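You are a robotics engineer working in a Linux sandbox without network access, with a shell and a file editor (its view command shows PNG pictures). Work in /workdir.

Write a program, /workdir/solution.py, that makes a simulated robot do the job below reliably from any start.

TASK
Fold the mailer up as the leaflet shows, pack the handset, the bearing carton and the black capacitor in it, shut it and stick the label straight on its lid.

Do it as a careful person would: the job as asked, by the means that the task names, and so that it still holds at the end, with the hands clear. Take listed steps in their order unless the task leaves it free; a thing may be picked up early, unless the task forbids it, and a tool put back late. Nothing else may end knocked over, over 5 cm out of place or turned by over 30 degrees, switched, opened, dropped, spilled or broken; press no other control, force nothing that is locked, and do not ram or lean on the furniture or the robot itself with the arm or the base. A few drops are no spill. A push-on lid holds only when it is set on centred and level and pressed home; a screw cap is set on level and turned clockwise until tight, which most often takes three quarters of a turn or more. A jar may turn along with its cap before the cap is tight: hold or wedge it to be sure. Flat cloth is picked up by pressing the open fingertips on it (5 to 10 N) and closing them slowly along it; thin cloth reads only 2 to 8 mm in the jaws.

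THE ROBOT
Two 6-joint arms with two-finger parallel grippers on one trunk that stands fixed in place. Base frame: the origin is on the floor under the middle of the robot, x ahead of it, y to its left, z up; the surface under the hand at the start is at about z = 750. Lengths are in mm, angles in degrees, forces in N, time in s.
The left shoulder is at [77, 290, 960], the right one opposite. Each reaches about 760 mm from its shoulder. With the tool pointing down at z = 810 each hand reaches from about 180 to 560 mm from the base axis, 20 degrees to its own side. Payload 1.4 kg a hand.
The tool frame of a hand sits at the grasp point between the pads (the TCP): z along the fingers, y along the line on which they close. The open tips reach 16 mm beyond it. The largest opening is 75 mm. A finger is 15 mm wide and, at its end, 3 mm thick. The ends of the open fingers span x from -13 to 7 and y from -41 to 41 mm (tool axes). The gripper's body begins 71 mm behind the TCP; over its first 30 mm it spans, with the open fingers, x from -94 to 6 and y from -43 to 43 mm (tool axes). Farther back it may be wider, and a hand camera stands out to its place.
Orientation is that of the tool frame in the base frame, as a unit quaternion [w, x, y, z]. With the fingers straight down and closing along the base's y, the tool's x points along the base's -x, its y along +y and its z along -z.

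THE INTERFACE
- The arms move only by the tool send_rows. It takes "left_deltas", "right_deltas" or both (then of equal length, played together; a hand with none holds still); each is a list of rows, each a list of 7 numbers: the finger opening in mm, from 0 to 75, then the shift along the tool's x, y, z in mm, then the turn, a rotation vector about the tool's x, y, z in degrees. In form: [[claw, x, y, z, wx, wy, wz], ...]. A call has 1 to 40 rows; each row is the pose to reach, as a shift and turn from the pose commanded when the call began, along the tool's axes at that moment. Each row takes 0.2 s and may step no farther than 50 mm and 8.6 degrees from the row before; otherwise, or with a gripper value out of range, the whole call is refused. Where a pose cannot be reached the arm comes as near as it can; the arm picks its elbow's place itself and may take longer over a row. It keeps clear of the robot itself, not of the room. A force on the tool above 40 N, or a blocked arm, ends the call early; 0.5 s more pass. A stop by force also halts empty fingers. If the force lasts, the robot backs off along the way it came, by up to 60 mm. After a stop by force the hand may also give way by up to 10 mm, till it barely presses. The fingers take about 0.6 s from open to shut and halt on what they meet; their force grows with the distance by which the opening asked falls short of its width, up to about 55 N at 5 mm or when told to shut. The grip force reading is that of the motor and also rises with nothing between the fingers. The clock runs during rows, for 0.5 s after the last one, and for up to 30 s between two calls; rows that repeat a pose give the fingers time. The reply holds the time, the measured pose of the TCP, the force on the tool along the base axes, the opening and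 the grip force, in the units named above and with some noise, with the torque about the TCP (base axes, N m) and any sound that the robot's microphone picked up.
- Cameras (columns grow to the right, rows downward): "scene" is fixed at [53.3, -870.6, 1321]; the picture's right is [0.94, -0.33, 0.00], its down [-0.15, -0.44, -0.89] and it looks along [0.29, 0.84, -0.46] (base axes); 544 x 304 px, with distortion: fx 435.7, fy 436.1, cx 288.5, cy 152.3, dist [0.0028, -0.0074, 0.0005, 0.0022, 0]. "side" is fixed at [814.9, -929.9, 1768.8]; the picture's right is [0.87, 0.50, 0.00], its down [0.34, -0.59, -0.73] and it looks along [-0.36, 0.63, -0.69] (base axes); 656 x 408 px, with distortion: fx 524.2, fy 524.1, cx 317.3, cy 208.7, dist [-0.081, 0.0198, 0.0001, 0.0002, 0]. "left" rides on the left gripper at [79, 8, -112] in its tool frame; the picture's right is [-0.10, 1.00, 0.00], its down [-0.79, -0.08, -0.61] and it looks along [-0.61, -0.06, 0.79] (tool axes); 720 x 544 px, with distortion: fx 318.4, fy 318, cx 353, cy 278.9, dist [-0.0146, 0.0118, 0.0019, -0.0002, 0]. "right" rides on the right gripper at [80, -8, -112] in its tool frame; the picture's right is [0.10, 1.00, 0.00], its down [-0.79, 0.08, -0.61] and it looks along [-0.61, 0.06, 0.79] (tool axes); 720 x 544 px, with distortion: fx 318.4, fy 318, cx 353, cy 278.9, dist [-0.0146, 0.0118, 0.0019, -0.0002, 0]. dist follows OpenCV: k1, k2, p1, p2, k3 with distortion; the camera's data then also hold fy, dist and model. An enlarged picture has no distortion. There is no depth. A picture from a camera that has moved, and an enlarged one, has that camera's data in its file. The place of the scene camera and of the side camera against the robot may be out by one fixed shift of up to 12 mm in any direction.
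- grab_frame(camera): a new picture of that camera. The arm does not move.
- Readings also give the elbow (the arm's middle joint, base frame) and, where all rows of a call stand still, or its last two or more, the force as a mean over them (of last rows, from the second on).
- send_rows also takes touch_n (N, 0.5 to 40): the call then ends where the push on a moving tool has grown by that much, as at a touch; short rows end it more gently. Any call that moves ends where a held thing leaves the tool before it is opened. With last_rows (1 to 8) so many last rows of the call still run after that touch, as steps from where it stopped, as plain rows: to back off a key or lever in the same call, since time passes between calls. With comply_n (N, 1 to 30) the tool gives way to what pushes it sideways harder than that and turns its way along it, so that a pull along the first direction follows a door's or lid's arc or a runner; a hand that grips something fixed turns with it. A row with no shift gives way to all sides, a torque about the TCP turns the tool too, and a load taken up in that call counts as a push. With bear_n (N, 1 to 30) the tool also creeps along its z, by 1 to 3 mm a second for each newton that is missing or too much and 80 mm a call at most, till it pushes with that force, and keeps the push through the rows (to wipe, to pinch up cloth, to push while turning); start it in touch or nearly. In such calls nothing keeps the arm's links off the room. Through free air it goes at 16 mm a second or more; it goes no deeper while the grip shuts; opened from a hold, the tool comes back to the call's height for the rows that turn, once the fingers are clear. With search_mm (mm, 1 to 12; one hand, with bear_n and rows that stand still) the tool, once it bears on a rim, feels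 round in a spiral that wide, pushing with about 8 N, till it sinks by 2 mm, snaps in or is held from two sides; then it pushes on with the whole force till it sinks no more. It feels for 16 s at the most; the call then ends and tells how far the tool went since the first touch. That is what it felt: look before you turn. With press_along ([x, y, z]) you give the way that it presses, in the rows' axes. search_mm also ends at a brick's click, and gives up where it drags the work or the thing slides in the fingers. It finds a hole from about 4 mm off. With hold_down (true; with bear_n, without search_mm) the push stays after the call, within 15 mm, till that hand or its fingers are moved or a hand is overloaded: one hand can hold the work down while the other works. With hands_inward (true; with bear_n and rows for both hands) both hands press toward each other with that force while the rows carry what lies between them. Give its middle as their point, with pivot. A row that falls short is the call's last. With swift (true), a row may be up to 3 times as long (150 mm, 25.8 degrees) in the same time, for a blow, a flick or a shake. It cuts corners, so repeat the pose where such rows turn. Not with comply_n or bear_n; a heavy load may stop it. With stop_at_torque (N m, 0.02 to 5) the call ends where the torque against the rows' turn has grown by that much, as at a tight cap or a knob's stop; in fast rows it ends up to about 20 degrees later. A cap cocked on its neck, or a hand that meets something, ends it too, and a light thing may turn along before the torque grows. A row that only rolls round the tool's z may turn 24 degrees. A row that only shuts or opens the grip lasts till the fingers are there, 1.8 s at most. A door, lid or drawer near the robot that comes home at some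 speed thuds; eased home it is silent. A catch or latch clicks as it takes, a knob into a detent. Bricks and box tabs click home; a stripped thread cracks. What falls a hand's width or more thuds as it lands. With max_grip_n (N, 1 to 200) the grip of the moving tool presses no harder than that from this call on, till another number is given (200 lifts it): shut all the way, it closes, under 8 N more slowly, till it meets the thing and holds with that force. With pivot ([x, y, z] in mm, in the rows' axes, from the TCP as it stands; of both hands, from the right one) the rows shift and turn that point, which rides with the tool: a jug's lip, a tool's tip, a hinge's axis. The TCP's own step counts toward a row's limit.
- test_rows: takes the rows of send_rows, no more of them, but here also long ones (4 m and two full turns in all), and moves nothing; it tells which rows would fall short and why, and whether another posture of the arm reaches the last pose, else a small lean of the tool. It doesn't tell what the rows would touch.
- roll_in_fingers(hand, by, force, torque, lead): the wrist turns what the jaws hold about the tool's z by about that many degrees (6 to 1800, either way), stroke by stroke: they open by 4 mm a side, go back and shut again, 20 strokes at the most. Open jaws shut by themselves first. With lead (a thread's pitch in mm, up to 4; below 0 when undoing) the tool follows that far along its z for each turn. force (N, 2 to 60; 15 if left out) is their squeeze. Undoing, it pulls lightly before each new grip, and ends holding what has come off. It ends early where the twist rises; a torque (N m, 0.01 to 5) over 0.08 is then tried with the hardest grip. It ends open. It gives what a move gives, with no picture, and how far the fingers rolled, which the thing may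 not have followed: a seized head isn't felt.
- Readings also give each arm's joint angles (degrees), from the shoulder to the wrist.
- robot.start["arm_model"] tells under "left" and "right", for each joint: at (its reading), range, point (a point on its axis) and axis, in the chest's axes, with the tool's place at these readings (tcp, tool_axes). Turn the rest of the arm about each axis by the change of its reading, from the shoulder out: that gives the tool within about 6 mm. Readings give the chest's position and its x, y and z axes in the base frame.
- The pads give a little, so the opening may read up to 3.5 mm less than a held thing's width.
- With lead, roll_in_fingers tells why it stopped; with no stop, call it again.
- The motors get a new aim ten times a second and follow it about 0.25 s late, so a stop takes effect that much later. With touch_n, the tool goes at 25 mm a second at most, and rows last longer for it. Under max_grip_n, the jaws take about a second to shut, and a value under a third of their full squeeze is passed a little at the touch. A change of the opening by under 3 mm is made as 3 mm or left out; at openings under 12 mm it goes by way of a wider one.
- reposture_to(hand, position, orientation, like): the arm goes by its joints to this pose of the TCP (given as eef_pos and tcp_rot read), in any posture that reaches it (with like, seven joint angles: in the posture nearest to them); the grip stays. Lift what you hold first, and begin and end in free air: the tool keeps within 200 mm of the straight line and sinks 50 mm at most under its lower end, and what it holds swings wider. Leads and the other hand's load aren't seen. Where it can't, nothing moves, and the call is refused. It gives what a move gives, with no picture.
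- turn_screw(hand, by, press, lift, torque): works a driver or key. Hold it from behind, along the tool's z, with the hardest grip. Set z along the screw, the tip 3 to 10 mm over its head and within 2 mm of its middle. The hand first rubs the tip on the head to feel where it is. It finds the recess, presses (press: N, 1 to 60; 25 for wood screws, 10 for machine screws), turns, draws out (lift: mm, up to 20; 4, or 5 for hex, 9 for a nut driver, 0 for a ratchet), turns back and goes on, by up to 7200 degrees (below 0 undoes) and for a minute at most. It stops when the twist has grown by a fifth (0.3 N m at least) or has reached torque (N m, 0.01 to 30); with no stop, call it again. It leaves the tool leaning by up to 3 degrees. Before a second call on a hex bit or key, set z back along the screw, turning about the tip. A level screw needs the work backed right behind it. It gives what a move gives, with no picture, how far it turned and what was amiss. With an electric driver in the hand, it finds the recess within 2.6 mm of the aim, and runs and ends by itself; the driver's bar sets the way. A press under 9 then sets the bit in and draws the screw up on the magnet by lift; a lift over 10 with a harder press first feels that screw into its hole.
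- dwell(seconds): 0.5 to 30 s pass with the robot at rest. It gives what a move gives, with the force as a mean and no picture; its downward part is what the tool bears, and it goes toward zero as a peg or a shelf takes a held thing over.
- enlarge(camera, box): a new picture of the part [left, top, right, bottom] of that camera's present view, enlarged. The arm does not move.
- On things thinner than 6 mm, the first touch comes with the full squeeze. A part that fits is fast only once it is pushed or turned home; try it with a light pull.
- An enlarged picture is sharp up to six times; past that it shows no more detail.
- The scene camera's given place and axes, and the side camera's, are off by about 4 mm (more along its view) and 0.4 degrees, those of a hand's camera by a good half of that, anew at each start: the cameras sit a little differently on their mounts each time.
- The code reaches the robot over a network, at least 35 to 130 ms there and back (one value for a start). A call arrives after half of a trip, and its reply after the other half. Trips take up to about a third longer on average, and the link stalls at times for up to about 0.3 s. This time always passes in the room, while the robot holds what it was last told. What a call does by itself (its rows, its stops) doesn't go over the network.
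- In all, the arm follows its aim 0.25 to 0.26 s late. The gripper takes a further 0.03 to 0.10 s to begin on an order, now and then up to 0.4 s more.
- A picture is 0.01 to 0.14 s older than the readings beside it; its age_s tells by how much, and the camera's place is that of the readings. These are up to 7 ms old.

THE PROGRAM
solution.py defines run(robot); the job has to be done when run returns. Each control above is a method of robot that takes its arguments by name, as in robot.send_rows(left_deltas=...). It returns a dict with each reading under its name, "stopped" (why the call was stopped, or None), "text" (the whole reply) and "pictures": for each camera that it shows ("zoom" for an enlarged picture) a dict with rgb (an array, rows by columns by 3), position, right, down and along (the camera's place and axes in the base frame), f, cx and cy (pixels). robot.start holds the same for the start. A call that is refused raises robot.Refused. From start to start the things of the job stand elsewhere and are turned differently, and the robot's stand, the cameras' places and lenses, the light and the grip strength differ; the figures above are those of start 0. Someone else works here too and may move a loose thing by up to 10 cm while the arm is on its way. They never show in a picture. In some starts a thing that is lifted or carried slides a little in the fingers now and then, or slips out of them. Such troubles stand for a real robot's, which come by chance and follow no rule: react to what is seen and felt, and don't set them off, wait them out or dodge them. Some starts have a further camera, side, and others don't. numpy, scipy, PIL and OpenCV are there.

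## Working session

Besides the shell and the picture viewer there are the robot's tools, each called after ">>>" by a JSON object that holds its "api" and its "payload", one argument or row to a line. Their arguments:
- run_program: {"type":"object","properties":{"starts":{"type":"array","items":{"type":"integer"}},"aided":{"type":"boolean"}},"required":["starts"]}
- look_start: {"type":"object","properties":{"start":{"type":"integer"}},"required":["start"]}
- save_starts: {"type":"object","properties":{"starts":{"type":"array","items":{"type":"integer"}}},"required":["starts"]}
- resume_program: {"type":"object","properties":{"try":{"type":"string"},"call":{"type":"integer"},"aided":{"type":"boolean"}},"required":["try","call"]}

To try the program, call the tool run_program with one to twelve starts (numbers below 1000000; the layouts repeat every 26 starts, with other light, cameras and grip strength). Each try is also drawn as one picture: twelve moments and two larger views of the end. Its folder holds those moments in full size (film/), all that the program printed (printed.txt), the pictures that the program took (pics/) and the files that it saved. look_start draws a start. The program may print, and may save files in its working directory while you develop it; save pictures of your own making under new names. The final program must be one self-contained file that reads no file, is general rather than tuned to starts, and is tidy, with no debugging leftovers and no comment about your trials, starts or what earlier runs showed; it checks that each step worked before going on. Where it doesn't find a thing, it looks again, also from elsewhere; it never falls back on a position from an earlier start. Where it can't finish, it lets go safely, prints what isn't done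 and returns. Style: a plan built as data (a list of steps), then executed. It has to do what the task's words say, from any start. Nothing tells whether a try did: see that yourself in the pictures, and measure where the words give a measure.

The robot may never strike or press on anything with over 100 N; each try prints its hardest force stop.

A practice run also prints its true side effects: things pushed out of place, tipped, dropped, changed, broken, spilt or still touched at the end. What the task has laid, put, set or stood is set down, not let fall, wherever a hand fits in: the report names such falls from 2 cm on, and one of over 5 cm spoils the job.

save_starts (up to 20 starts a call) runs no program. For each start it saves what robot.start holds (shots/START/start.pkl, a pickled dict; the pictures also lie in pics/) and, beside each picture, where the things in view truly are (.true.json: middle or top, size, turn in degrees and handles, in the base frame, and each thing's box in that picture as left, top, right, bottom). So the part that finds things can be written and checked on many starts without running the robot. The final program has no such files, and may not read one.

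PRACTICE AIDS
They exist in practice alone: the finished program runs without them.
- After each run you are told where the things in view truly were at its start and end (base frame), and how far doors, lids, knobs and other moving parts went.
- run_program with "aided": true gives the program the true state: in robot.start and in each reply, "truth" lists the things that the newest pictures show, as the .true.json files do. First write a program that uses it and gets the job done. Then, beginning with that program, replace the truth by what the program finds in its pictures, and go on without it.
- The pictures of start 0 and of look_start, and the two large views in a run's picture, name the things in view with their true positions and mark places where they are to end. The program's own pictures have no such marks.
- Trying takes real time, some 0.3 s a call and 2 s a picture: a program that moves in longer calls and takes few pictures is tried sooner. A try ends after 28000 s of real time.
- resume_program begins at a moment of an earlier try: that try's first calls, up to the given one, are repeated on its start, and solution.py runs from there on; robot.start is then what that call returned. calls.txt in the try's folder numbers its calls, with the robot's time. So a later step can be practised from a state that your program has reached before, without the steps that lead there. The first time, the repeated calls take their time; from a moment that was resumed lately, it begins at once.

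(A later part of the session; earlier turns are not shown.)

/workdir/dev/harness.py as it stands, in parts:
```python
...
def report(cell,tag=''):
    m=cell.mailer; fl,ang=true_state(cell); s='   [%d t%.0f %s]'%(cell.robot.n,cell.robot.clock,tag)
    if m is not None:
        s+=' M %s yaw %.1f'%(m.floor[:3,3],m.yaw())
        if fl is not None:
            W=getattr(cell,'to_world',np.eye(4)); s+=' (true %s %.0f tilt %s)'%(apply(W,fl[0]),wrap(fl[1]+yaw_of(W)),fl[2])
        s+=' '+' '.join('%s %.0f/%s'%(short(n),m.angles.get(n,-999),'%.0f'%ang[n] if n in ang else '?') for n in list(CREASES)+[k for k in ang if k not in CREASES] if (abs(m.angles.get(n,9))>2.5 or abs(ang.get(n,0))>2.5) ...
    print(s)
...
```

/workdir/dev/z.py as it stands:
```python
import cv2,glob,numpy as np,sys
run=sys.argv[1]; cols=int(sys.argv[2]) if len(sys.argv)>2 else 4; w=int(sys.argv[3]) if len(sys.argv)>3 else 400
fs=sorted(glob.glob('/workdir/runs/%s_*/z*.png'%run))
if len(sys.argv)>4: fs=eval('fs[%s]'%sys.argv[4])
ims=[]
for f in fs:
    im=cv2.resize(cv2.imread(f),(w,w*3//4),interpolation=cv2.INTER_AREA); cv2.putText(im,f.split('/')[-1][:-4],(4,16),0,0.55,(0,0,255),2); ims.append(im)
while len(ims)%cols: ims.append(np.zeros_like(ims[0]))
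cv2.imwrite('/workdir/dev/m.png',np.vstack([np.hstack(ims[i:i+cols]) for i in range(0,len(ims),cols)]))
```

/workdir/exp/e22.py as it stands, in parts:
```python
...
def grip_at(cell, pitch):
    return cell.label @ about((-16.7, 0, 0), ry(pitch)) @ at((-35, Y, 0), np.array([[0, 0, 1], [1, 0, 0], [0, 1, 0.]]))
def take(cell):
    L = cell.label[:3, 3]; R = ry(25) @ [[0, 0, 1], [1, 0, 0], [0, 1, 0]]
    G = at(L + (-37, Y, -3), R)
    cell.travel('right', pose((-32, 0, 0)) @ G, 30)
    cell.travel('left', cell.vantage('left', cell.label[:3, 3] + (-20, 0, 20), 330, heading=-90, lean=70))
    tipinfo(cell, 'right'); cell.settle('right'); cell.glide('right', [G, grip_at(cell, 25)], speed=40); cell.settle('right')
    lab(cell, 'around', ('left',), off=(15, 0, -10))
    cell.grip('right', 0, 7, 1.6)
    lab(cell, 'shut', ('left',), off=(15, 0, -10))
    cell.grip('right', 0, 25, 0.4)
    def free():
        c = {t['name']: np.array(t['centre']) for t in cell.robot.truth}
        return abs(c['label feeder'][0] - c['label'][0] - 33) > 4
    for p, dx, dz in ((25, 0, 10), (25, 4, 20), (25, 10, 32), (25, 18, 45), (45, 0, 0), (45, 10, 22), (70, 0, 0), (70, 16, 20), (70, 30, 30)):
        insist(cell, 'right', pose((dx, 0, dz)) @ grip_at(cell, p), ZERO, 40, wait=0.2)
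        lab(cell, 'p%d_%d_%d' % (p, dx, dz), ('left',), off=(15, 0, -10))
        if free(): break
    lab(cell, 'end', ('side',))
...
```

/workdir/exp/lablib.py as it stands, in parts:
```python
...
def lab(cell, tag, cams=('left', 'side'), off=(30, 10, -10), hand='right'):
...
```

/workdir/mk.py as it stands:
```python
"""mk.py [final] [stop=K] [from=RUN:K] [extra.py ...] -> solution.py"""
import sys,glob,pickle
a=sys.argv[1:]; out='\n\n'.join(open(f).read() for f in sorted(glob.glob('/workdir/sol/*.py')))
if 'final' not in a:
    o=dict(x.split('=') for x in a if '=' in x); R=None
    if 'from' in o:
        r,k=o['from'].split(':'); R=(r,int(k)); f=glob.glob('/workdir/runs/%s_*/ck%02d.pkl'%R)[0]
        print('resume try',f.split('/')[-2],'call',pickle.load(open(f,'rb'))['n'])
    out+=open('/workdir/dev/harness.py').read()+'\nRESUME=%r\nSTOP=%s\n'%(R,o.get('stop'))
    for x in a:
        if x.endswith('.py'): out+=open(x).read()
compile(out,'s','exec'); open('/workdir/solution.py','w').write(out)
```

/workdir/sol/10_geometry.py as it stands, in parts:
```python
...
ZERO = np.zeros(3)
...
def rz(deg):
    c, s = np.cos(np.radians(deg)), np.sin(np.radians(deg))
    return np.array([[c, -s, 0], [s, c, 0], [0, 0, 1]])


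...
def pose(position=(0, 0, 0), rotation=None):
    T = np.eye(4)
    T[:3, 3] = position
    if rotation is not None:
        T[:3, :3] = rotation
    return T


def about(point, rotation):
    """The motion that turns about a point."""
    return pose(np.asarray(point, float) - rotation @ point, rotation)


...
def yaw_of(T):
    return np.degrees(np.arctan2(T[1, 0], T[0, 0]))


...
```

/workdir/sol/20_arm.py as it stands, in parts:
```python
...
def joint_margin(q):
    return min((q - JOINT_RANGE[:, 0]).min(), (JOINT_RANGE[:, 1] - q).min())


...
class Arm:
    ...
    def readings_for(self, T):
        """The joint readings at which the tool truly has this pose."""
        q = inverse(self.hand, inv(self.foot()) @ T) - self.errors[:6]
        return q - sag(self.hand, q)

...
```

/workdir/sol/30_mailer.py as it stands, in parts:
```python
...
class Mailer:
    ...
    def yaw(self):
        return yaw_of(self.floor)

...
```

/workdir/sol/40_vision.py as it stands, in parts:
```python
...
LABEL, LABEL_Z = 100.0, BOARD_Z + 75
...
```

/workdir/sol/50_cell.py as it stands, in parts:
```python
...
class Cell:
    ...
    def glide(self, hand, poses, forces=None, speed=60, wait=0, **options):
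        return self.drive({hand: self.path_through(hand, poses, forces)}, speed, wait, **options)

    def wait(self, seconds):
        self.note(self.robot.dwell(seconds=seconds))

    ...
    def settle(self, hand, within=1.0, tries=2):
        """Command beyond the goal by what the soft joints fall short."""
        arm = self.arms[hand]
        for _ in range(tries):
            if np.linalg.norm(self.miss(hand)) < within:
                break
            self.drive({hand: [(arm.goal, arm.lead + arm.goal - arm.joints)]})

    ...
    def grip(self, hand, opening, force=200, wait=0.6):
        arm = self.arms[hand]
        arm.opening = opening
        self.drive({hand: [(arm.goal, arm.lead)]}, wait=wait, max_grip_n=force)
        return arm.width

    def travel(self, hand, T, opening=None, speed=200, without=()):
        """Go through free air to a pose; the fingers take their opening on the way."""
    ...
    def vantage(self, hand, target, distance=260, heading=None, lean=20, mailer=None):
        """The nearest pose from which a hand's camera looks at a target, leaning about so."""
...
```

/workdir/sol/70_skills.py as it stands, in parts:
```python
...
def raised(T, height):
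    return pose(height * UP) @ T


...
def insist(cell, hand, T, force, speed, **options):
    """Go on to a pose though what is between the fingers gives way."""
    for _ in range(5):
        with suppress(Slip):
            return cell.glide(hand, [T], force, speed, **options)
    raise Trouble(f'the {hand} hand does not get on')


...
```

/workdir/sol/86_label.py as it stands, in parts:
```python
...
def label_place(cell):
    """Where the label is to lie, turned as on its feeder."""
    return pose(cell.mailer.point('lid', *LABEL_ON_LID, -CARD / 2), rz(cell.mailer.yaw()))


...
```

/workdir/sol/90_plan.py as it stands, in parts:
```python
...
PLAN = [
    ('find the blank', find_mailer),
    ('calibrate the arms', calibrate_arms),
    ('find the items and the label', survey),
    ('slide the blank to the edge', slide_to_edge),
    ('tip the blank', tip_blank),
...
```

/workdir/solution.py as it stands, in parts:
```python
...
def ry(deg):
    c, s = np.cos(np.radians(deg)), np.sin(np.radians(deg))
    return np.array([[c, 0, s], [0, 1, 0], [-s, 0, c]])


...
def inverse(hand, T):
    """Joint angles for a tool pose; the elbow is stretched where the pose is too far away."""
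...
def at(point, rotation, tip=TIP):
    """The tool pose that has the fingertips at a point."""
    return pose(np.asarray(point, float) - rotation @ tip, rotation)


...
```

View /workdir/dev/m.png

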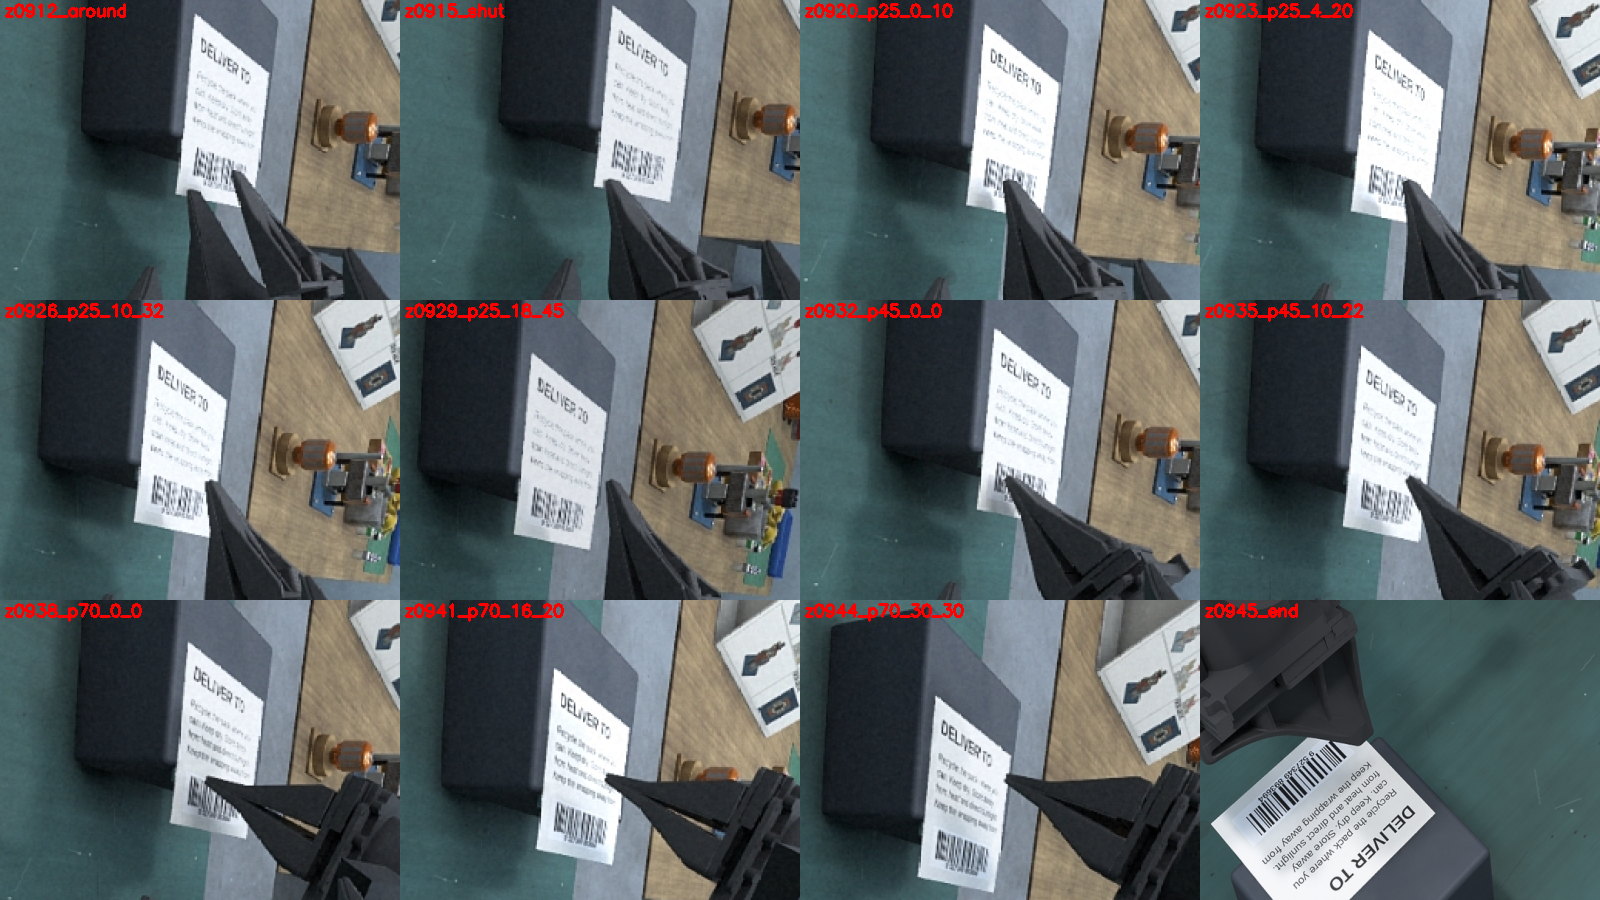

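```bash
cd /workdir && cat > /tmp/t.py <<'E'
import sys; sys.path.insert(0,'/workdir/dev')
exec(open('/workdir/solution.py').read().split('# ======== dev harness')[0])
np.set_printoptions(precision=1,suppress=True)
for p in (20,25,30,35,40,45):
    R=ry(p)@[[0,0,1],[1,0,0],[0,1,0]]
    print(p, inverse('right',at((403,-278,834),R)), inverse('right',at((435,-278,834),R)))
E
python3 /tmp/t.py; python3 - <<'E'
s=open('/workdir/exp/e22.py').read()
s=s.replace("ry(25)","ry(40)").replace("grip_at(cell, 25)","grip_at(cell, 40)").replace("((25, 0, 10), (25, 4, 20), (25, 10, 32), (25, 18, 45), (45, 0, 0), (45, 10, 22),","((40, 0, 10), (40, 4, 20), (40, 10, 32), (40, 18, 45), (55, 0, 0), (55, 10, 22),")
open('/workdir/exp/e22.py','w').write(s)
E
python3 mk.py from=049:38 exp/lablib.py exp/e22.py
```

```text
20 [  -6.9   41.9  173.  -104.8   83.5   87.6] [ -5.8  37.5 166.2 -93.6  84.5  88. ]
25 [ -6.7  28.6 172.6 -86.   84.   87.2] [ -5.7  27.7 165.4 -78.   84.9  87.6]
30 [ -6.4  17.2 170.6 -67.7  84.4  86.8] [ -5.5  19.5 163.4 -62.7  85.3  87.3]
35 [ -6.1   8.9 167.5 -51.3  85.   86.5] [ -5.3  13.4 160.3 -48.5  85.7  87. ]
40 [ -5.9   3.7 163.6 -37.2  85.5  86.2] [ -5.1   9.4 156.4 -35.7  86.1  86.7]
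45 [ -5.6   1.  159.1 -25.   86.1  86.1] [ -4.8   7.3 152.  -24.2  86.6  86.6]
resume try 049_start4 call 895
```

>>> {"api": "resume_program", "payload": {
  "try": "049_start4",
  "call": 895,
  "aided": true
}}

```text
start 4: the program ran to its end; ended at 896 s after 32 calls; force stops 0; side effects: post label is still touched; picture: runs/061_start4/film.png
truly, at the start (base frame, mm): mailer middle [437.0, 10.0, 763.0], turned -90.0 degrees; handset middle [420.0, 396.0, 770.0], turned -44.0 degrees; mailer inside top [441.0, 10.0, 764.0], turned -90.0 degrees; bearing carton middle [320.0, 214.0, 770.0], turned 106.0 degrees; black capacitor middle [486.0, 304.0, 771.0], turned -36.0 degrees; label middle [477.0, -310.0, 837.0], turned -90.0 degrees; mailer right front ear middle [352.0, -98.0, 763.0], turned to -0.0 degrees (shut 90.0, open 0.0); mailer front wall middle [350.0, 10.0, 763.0], turned to 0.0 degrees (shut 90.0, open 0.0); mailer left front ear middle [352.0, 118.0, 763.0], turned to -0.0 degrees (shut 90.0, open 0.0); mailer left inner wall middle [437.0, 193.0, 763.0], turned to -0.0 degrees (shut 90.0, open 0.0); mailer left wall top middle [437.0, 160.0, 763.0], turned to -0.0 degrees (shut 90.0, open 0.0); mailer left outer wall middle [437.0, 127.0, 763.0], turned to 0.0 degrees (shut 90.0, open 0.0); mailer right outer wall middle [437.0, -107.0, 763.0], turned to 0.0 degrees (shut 90.0, open 0.0); mailer right wall top middle [437.0, -140.0, 763.0], turned to -0.0 degrees (shut 90.0, open 0.0); mailer right inner wall middle [437.0, -173.0, 763.0], turned to -0.0 degrees (shut 90.0, open 0.0); mailer left back ear middle [522.0, 118.0, 763.0], turned to 0.0 degrees (shut 90.0, open 0.0)
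truly, at the end (base frame, mm): label middle [484.0, -314.0, 862.0], turned -92.0 degrees; label feeder middle [511.0, -309.0, 799.0], turned -91.0 degrees; mailer right wall top middle [429.0, -6.0, 825.0], turned to 87.7 degrees (shut 90.0, open 0.0); mailer right outer wall middle [430.0, -8.0, 794.0], turned to 89.6 degrees (shut 90.0, open 0.0); mailer lid middle [410.0, 76.0, 823.0], turned to 91.3 degrees (shut 90.0, open 0.0); mailer front wall middle [356.0, 63.0, 794.0], turned to 89.4 degrees (shut 90.0, open 0.0); packing board middle [520.0, 10.0, 756.0], turned -90.0 degrees; mailer back wall middle [465.0, 88.0, 794.0], turned to 91.2 degrees (shut 90.0, open 0.0); mailer left wall top middle [392.0, 158.0, 825.0], turned to 81.9 degrees (shut 90.0, open 0.0); mailer left inner wall middle [393.0, 155.0, 795.0], turned to 97.3 degrees (shut 90.0, open 0.0); mailer left outer wall middle [391.0, 160.0, 794.0], turned to 89.6 degrees (shut 90.0, open 0.0)
truly, parts that move: mailer right front ear turns from 90 (shut) to 0 (open) degrees: -0 at the start, -0 to -0 on the way, -0 at the end; mailer front wall turns from 90 (shut) to 0 (open) degrees: 0 at the start, 0 to 89.4 on the way, 89.4 at the end; mailer left front ear turns from 90 (shut) to 0 (open) degrees: -0 at the start, -0 to -0 on the way, -0 at the end; mailer left inner wall turns from 90 (shut) to 0 (open) degrees: -0 at the start, -0 to 97.3 on the way, 97.3 at the end; mailer left wall top turns from 90 (shut) to 0 (open) degrees: -0 at the start, -0 to 81.9 on the way, 81.9 at the end; mailer left outer wall turns from 90 (shut) to 0 (open) degrees: 0 at the start, 0 to 89.6 on the way, 89.6 at the end; mailer right outer wall turns from 90 (shut) to 0 (open) degrees: 0 at the start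, 0 to 89.6 on the way, 89.6 at the end; mailer right wall top turns from 90 (shut) to 0 (open) degrees: -0 at the start, -0 to 87.7 on the way, 87.7 at the end
== 38 take (call 895)
   [901 ] r tip(m) [ -84.8 -341.2   71.1] miss [ 4.7 -0.1  1.8] F [ 0.3 -0.1  2. ] w 30.0
  around   label [ 470.7 -312.1  843. ] y-90 t0 [836.0, 850.0]| feeder [ 503.7 -312.1  799. ] y-90 t0 [762.0, 837.0]| tip [ 444.6 -278.5  852.3] miss [-3.2  0.7 -3.6] [ 2.2 -1.1 -0.8] 30.0
  shut     label [ 471.7 -311.1  848. ] y-91 t0 [836.0, 860.0]| feeder [ 504.7 -311.1  799. ] y-91 t0 [762.0, 837.0]| tip [ 441.6 -277.1  850.2] miss [-0.2 -0.7 -1.6] [-2.4 -0.5  0.4] 0.2
  p40_0_10 label [ 471.7 -312.1  853. ] y-91 t16 [836.0, 869.0]| feeder [ 504.7 -311.1  799. ] y-91 t0 [762.0, 837.0]| tip [ 441.5 -278.2  859.1] miss [-0.1  0.4 -0.4] [ 0.6 -1.  -1.7] 0.2
  p40_4_20 label [ 471.7 -313.1  855. ] y-91 t24 [836.0, 873.0]| feeder [ 504.7 -311.1  799. ] y-91 t0 [762.0, 837.0]| tip [ 441.7 -279.2  863.8] miss [3.7 1.4 4.9] [ 0.  -0.3 -2.6] 0.2
  p40_10_32 label [ 477.7 -316.1  862. ] y-92 t27 [837.0, 888.0]| feeder [ 504.7 -311.1  799. ] y-91 t0 [762.0, 837.0]| tip [ 449.6 -280.2  878.4] miss [1.8 2.4 2.3] [ 0.7 -0.8 -0.7] 0.2
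  end      label [ 477.7 -316.1  862. ] y-92 t27 [837.0, 888.0]| feeder [ 504.7 -311.1  799. ] y-91 t0 [762.0, 837.0]| tip [ 449.6 -280.2  878.4] miss [1.8 2.4 2.3] [ 0.7 -0.8 -0.7] 0.2
   [927 t895 real 54 cpu 0] M [403.9  73.9 762.4] yaw 13.0 front 89/89 back 91/91 lid 92/91 tuck 90/? LW 94/? RW 92/92
```

```bash
cd /workdir && python3 dev/z.py 061 3 500
```

```text
(no output)
```

View /workdir/dev/m.png

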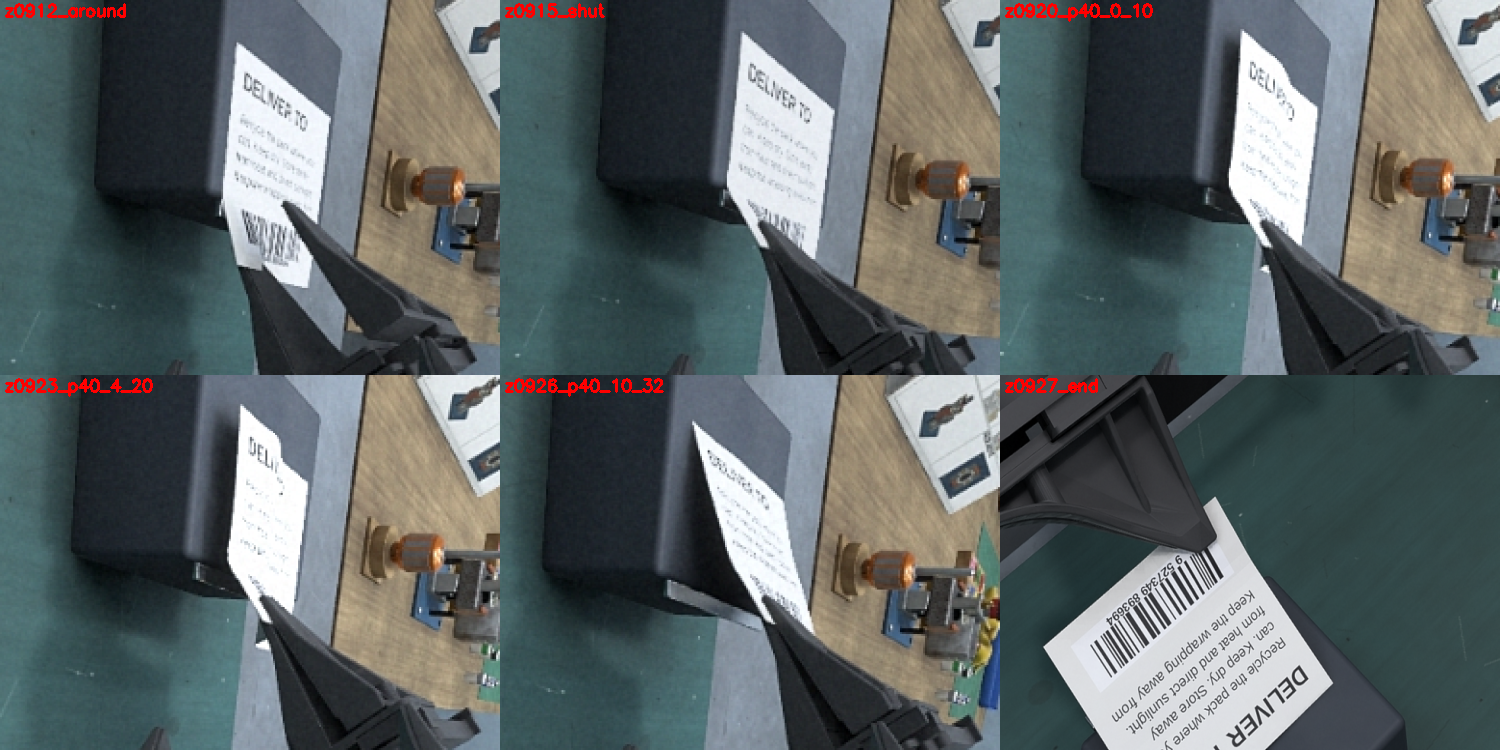

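```bash
cd /workdir
cat > exp/e23.py <<'E'
Y = -35
def tab(pitch, heading, flip, y=Y):
    return about((-16.7, 0, 0), ry(pitch)) @ at((-35, y, 0), rz(heading) @ [[0, 0, 1], [flip, 0, 0], [0, flip, 0]])
H, F = 30, 1
def chk(cell, T):
    q = cell.arms['right'].readings_for(T); assert joint_margin(q) > 1, q
    return T
def take(cell):
    A = cell.label @ tab(40, H, F)
    cell.travel('right', chk(cell, pose((-30, 0, -12)) @ A), 30)
    cell.settle('right', 2, 1)
    cell.glide('right', [pose((0, 0, -10)) @ A, A], speed=40)
    cell.grip('right', 0, 25, 1.0)
    lab(cell, 'shut', ('side',), off=(15, 0, -10))
    insist(cell, 'right', pose((12, 0, 45)) @ A, ZERO, 25)
    lab(cell, 'peeled', ('side',), off=(35, 20, -10))
    insist(cell, 'right', pose((0, 0, 80)) @ A, ZERO, 60)
    lab(cell, 'hang', ('side', 'right'), off=(35, 20, -30))
    P = label_place(cell); print('place', P[:3, 3], yaw_of(P))
    cell.label = None
    cell.travel('left', cell.vantage('left', P[:3, 3], 280, heading=cell.mailer.yaw() - 90, lean=50))
    cell.glide('right', [chk(cell, raised(P, 80) @ tab(40, H, F))], ZERO, 100)
    cell.settle('right')
    lab(cell, 'over', ('left', 'side', 'right'), off=(35, 20, -40))
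def lay(cell):
    P = label_place(cell); B = P @ tab(40, H, F)
    for a in (50, 40, 30, 20, 10, 2):
        d = P[:3, :3] @ (66.7 * (1 - np.cos(np.radians(min(a, 40)))), 0, 66.7 * np.sin(np.radians(a)))
        insist(cell, 'right', pose(d) @ B, ZERO, 30, wait=0.2)
        lab(cell, 'a%d' % a, ('left',), off=(35, 20, -20))
    cell.wait(2)
    insist(cell, 'right', pose((0, 8, 2)) @ B, ZERO, 30, wait=0.2)
    lab(cell, 'side8', ('left', 'side'), off=(35, 20, -20)); report(cell)
PLAN[37:] = [('x', None), ('take', take), ('lay', lay)]
E
python3 mk.py from=049:38 exp/lablib.py exp/e23.py
```

```text
resume try 049_start4 call 895
```

>>> {"api": "resume_program", "payload": {
  "try": "049_start4",
  "call": 895,
  "aided": true
}}

```text
start 4: the program ran to its end; ended at 910 s after 52 calls; force stops 0; side effects: post label is still touched; picture: runs/062_start4/film.png
truly, at the start (base frame, mm): mailer middle [437.0, 10.0, 763.0], turned -90.0 degrees; handset middle [420.0, 396.0, 770.0], turned -44.0 degrees; mailer inside top [441.0, 10.0, 764.0], turned -90.0 degrees; bearing carton middle [320.0, 214.0, 770.0], turned 106.0 degrees; black capacitor middle [486.0, 304.0, 771.0], turned -36.0 degrees; label middle [477.0, -310.0, 837.0], turned -90.0 degrees; mailer right front ear middle [352.0, -98.0, 763.0], turned to -0.0 degrees (shut 90.0, open 0.0); mailer front wall middle [350.0, 10.0, 763.0], turned to 0.0 degrees (shut 90.0, open 0.0); mailer left front ear middle [352.0, 118.0, 763.0], turned to -0.0 degrees (shut 90.0, open 0.0); mailer left inner wall middle [437.0, 193.0, 763.0], turned to -0.0 degrees (shut 90.0, open 0.0); mailer left wall top middle [437.0, 160.0, 763.0], turned to -0.0 degrees (shut 90.0, open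 0.0); mailer left outer wall middle [437.0, 127.0, 763.0], turned to 0.0 degrees (shut 90.0, open 0.0); mailer right outer wall middle [437.0, -107.0, 763.0], turned to 0.0 degrees (shut 90.0, open 0.0); mailer right wall top middle [437.0, -140.0, 763.0], turned to -0.0 degrees (shut 90.0, open 0.0); mailer right inner wall middle [437.0, -173.0, 763.0], turned to -0.0 degrees (shut 90.0, open 0.0); mailer left back ear middle [522.0, 118.0, 763.0], turned to 0.0 degrees (shut 90.0, open 0.0)
truly, at the end (base frame, mm): mailer middle [413.0, 83.0, 763.0], turned -77.0 degrees; label middle [414.0, 63.0, 838.0], turned -77.0 degrees; mailer right wall top middle [432.0, 1.0, 825.0], turned to 87.7 degrees (shut 90.0, open 0.0); mailer right lid wing middle [428.0, 8.0, 803.0], turned to 91.8 degrees (shut 90.0, open 0.0); mailer right inner wall middle [431.0, 4.0, 795.0], turned to 91.6 degrees (shut 90.0, open 0.0); mailer right outer wall middle [432.0, -1.0, 794.0], turned to 89.6 degrees (shut 90.0, open 0.0); mailer lid middle [413.0, 83.0, 826.0], turned to 87.3 degrees (shut 90.0, open 0.0); mailer tuck flap middle [363.0, 71.0, 800.0], turned to 98.8 degrees (shut 90.0, open 0.0); mailer front wall middle [358.0, 70.0, 794.0], turned to 89.4 degrees (shut 90.0, open 0.0); mailer left wall top middle [395.0, 165.0, 825.0], turned to 82.0 degrees (shut 90.0, open 0.0); mailer back wall middle [467.0, 95.0, 794.0], turned to 91.1 degrees (shut 90.0, open 0.0); mailer left lid wing middle [395.0, 157.0, 803.0], turned to 93.7 degrees (shut 90.0, open 0.0); mailer left inner wall middle [395.0, 162.0, 795.0], turned to 97.3 degrees (shut 90.0, open 0.0); mailer left outer wall middle [394.0, 167.0, 794.0], turned to 89.6 degrees (shut 90.0, open 0.0); packing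 board middle [519.0, 10.0, 756.0], turned -90.0 degrees; label feeder middle [510.0, -310.0, 799.0], turned -90.0 degrees
truly, parts that move: mailer right front ear turns from 90 (shut) to 0 (open) degrees: -0 at the start, -0 to -0 on the way, -0 at the end; mailer front wall turns from 90 (shut) to 0 (open) degrees: 0 at the start, 0 to 89.4 on the way, 89.4 at the end; mailer left front ear turns from 90 (shut) to 0 (open) degrees: -0 at the start, -0 to -0 on the way, -0 at the end; mailer left inner wall turns from 90 (shut) to 0 (open) degrees: -0 at the start, -0 to 97.3 on the way, 97.3 at the end; mailer left wall top turns from 90 (shut) to 0 (open) degrees: -0 at the start, -0 to 82 on the way, 82 at the end; mailer left outer wall turns from 90 (shut) to 0 (open) degrees: 0 at the start, 0 to 89.6 on the way, 89.6 at the end; mailer right outer wall turns from 90 (shut) to 0 (open) degrees: 0 at the start, 0 to 89.6 on the way, 89.6 at the end; mailer right wall top turns from 90 (shut) to 0 (open) degrees: -0 at the start, -0 to 87.7 on the way, 87.7 at the end
  shut     label [ 470.7 -312.1  848. ] y-90 t0 [836.0, 860.0]| feeder [ 503.7 -312.1  799. ] y-90 t0 [762.0, 837.0]| tip [ 444.7 -346.8  848.2] miss [-3.7 -2.   0.5] [-0.1  0.2  0.6] 0.2
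  peeled   label [ 475.7 -314.1  870. ] y-88 t41 [837.0, 904.0]| feeder [ 503.7 -312.1  799. ] y-90 t0 [762.0, 837.0]| tip [ 453.8 -348.1  892.3] miss [-0.8 -0.7  1.4] [ 1.7 -1.8 -0.9] 0.2
  hang     label [ 456.7 -313.   902. ] y-84 t55 [859.0, 944.0]| feeder [ 503.7 -312.1  799. ] y-90 t0 [762.0, 837.0]| tip [ 440.4 -348.1  928.3] miss [ 0.6 -0.6  0.4] [ 0.5  1.5 -1.3] 0.2
place [408.3  55.1 822.7] 12.961328038186222
  over     label [396.8  52.  889. ] y-71 t54 [847.0, 932.0]| feeder [ 503.7 -312.1  799. ] y-90 t0 [762.0, 837.0]| tip [387.2  14.9 913.7] miss [-1.  -0.8  0.7] [-2.1 -1.3 -0.4] 0.2
   [924 t895 real 59 cpu 0] M [403.9  73.9 762.4] yaw 13.0 front 89/89 back 91/91 lid 92/91 tuck 90/99 LW 94/94 RW 92/92
== 39 lay (call 924)
  a50      label [409.8  57.  863. ] y-74 t47 [826.0, 900.0]| feeder [ 503.7 -312.1  799. ] y-90 t0 [762.0, 837.0]| tip [399.1  17.8 883.9] miss [ 2.2 -0.3  1.5] [-2.1  0.1  0.9] 0.2
  a40      label [412.8  58.  858. ] y-74 t38 [826.0, 889.0]| feeder [ 503.7 -312.1  799. ] y-90 t0 [762.0, 837.0]| tip [400.1  17.2 875.6] miss [1.3 0.4 1.7] [0.4 0.4 0.4] 0.2
  a30      label [408.8  55.  853. ] y-75 t29 [826.0, 880.0]| feeder [ 503.7 -312.1  799. ] y-90 t0 [762.0, 837.0]| tip [393.1  15.4 866.1] miss [1.7 0.7 1.6] [-0.7 -0.4  0.6] 0.2
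  a20      label [406.8  53.  848. ] y-76 t21 [826.0, 870.0]| feeder [ 503.7 -312.1  799. ] y-90 t0 [762.0, 837.0]| tip [389.2  13.7 856. ] miss [0.9 1.3 1.1] [ 0.1 -0.3  0.7] 0.2
  a10      label [404.8  54.  841. ] y-77 t10 [826.0, 857.0]| feeder [ 503.7 -312.1  799. ] y-90 t0 [762.0, 837.0]| tip [386.4  13.8 843.2] miss [0.7 0.4 2.7] [ 0.7 -0.4  1.4] 0.2
  a2       label [404.8  53.  837. ] y-77 t0 [826.0, 849.0]| feeder [ 503.7 -312.1  799. ] y-90 t0 [762.0, 837.0]| tip [386.1  13.4 835.4] miss [0.1 0.7 1.3] [-1.3 -1.   2.2] 0.2
  side8    label [407.8  61.  838. ] y-77 t2 [826.0, 850.0]| feeder [ 503.7 -312.1  799. ] y-90 t0 [762.0, 837.0]| tip [388.1  21.  836.5] miss [-2.   1.1 -0.1] [-1.6 -1.8  1.1] 0.2
   [947 t910 ] M [403.9  73.9 762.4] yaw 13.0 (true [406.8  81.  763. ] 13 tilt 0) front 89/89 back 91/91 lid 92/87 tuck 90/99 LW 94/94 RW 92/92
   [947 t910 real 64 cpu 0] M [403.9  73.9 762.4] yaw 13.0 (true [406.8  81.  763. ] 13 tilt 0) front 89/89 back 91/91 lid 92/87 tuck 90/99 LW 94/94 RW 92/92
```

```bash
cd /workdir && python3 dev/z.py 062 5 340; head -12 runs/062_start4/printed.txt | cut -c1-200
```

```text
== 38 take (call 895)
  shut     label [ 470.7 -312.1  848. ] y-90 t0 [836.0, 860.0]| feeder [ 503.7 -312.1  799. ] y-90 t0 [762.0, 837.0]| tip [ 444.7 -346.8  848.2] miss [-3.7 -2.   0.5] [-0.1  0.2  0.6] 0.2
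  peeled   label [ 475.7 -314.1  870. ] y-88 t41 [837.0, 904.0]| feeder [ 503.7 -312.1  799. ] y-90 t0 [762.0, 837.0]| tip [ 453.8 -348.1  892.3] miss [-0.8 -0.7  1.4] [ 1.7 -1.8 -0.9] 0.2
  hang     label [ 456.7 -313.   902. ] y-84 t55 [859.0, 944.0]| feeder [ 503.7 -312.1  799. ] y-90 t0 [762.0, 837.0]| tip [ 440.4 -348.1  928.3] miss [ 0.6 -0.6  0.4] [ 0.5  1.5 -1.3] 0.2
place [408.3  55.1 822.7] 12.961328038186222
  over     label [396.8  52.  889. ] y-71 t54 [847.0, 932.0]| feeder [ 503.7 -312.1  799. ] y-90 t0 [762.0, 837.0]| tip [387.2  14.9 913.7] miss [-1.  -0.8  0.7] [-2.1 -1.3 -0.4] 0.2
   [924 t895 real 59 cpu 0] M [403.9  73.9 762.4] yaw 13.0 front 89/89 back 91/91 lid 92/91 tuck 90/99 LW 94/94 RW 92/92
== 39 lay (call 924)
  a50      label [409.8  57.  863. ] y-74 t47 [826.0, 900.0]| feeder [ 503.7 -312.1  799. ] y-90 t0 [762.0, 837.0]| tip [399.1  17.8 883.9] miss [ 2.2 -0.3  1.5] [-2.1  0.1  0.9] 0.2
  a40      label [412.8  58.  858. ] y-74 t38 [826.0, 889.0]| feeder [ 503.7 -312.1  799. ] y-90 t0 [762.0, 837.0]| tip [400.1  17.2 875.6] miss [1.3 0.4 1.7] [0.4 0.4 0.4] 0.2
  a30      label [408.8  55.  853. ] y-75 t29 [826.0, 880.0]| feeder [ 503.7 -312.1  799. ] y-90 t0 [762.0, 837.0]| tip [393.1  15.4 866.1] miss [1.7 0.7 1.6] [-0.7 -0.4  0.6] 0.2
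  a20      label [406.8  53.  848. ] y-76 t21 [826.0, 870.0]| feeder [ 503.7 -312.1  799. ] y-90 t0 [762.0, 837.0]| tip [389.2  13.7 856. ] miss [0.9 1.3 1.1] [ 0.1 -0.3  0.7] 0.2
```

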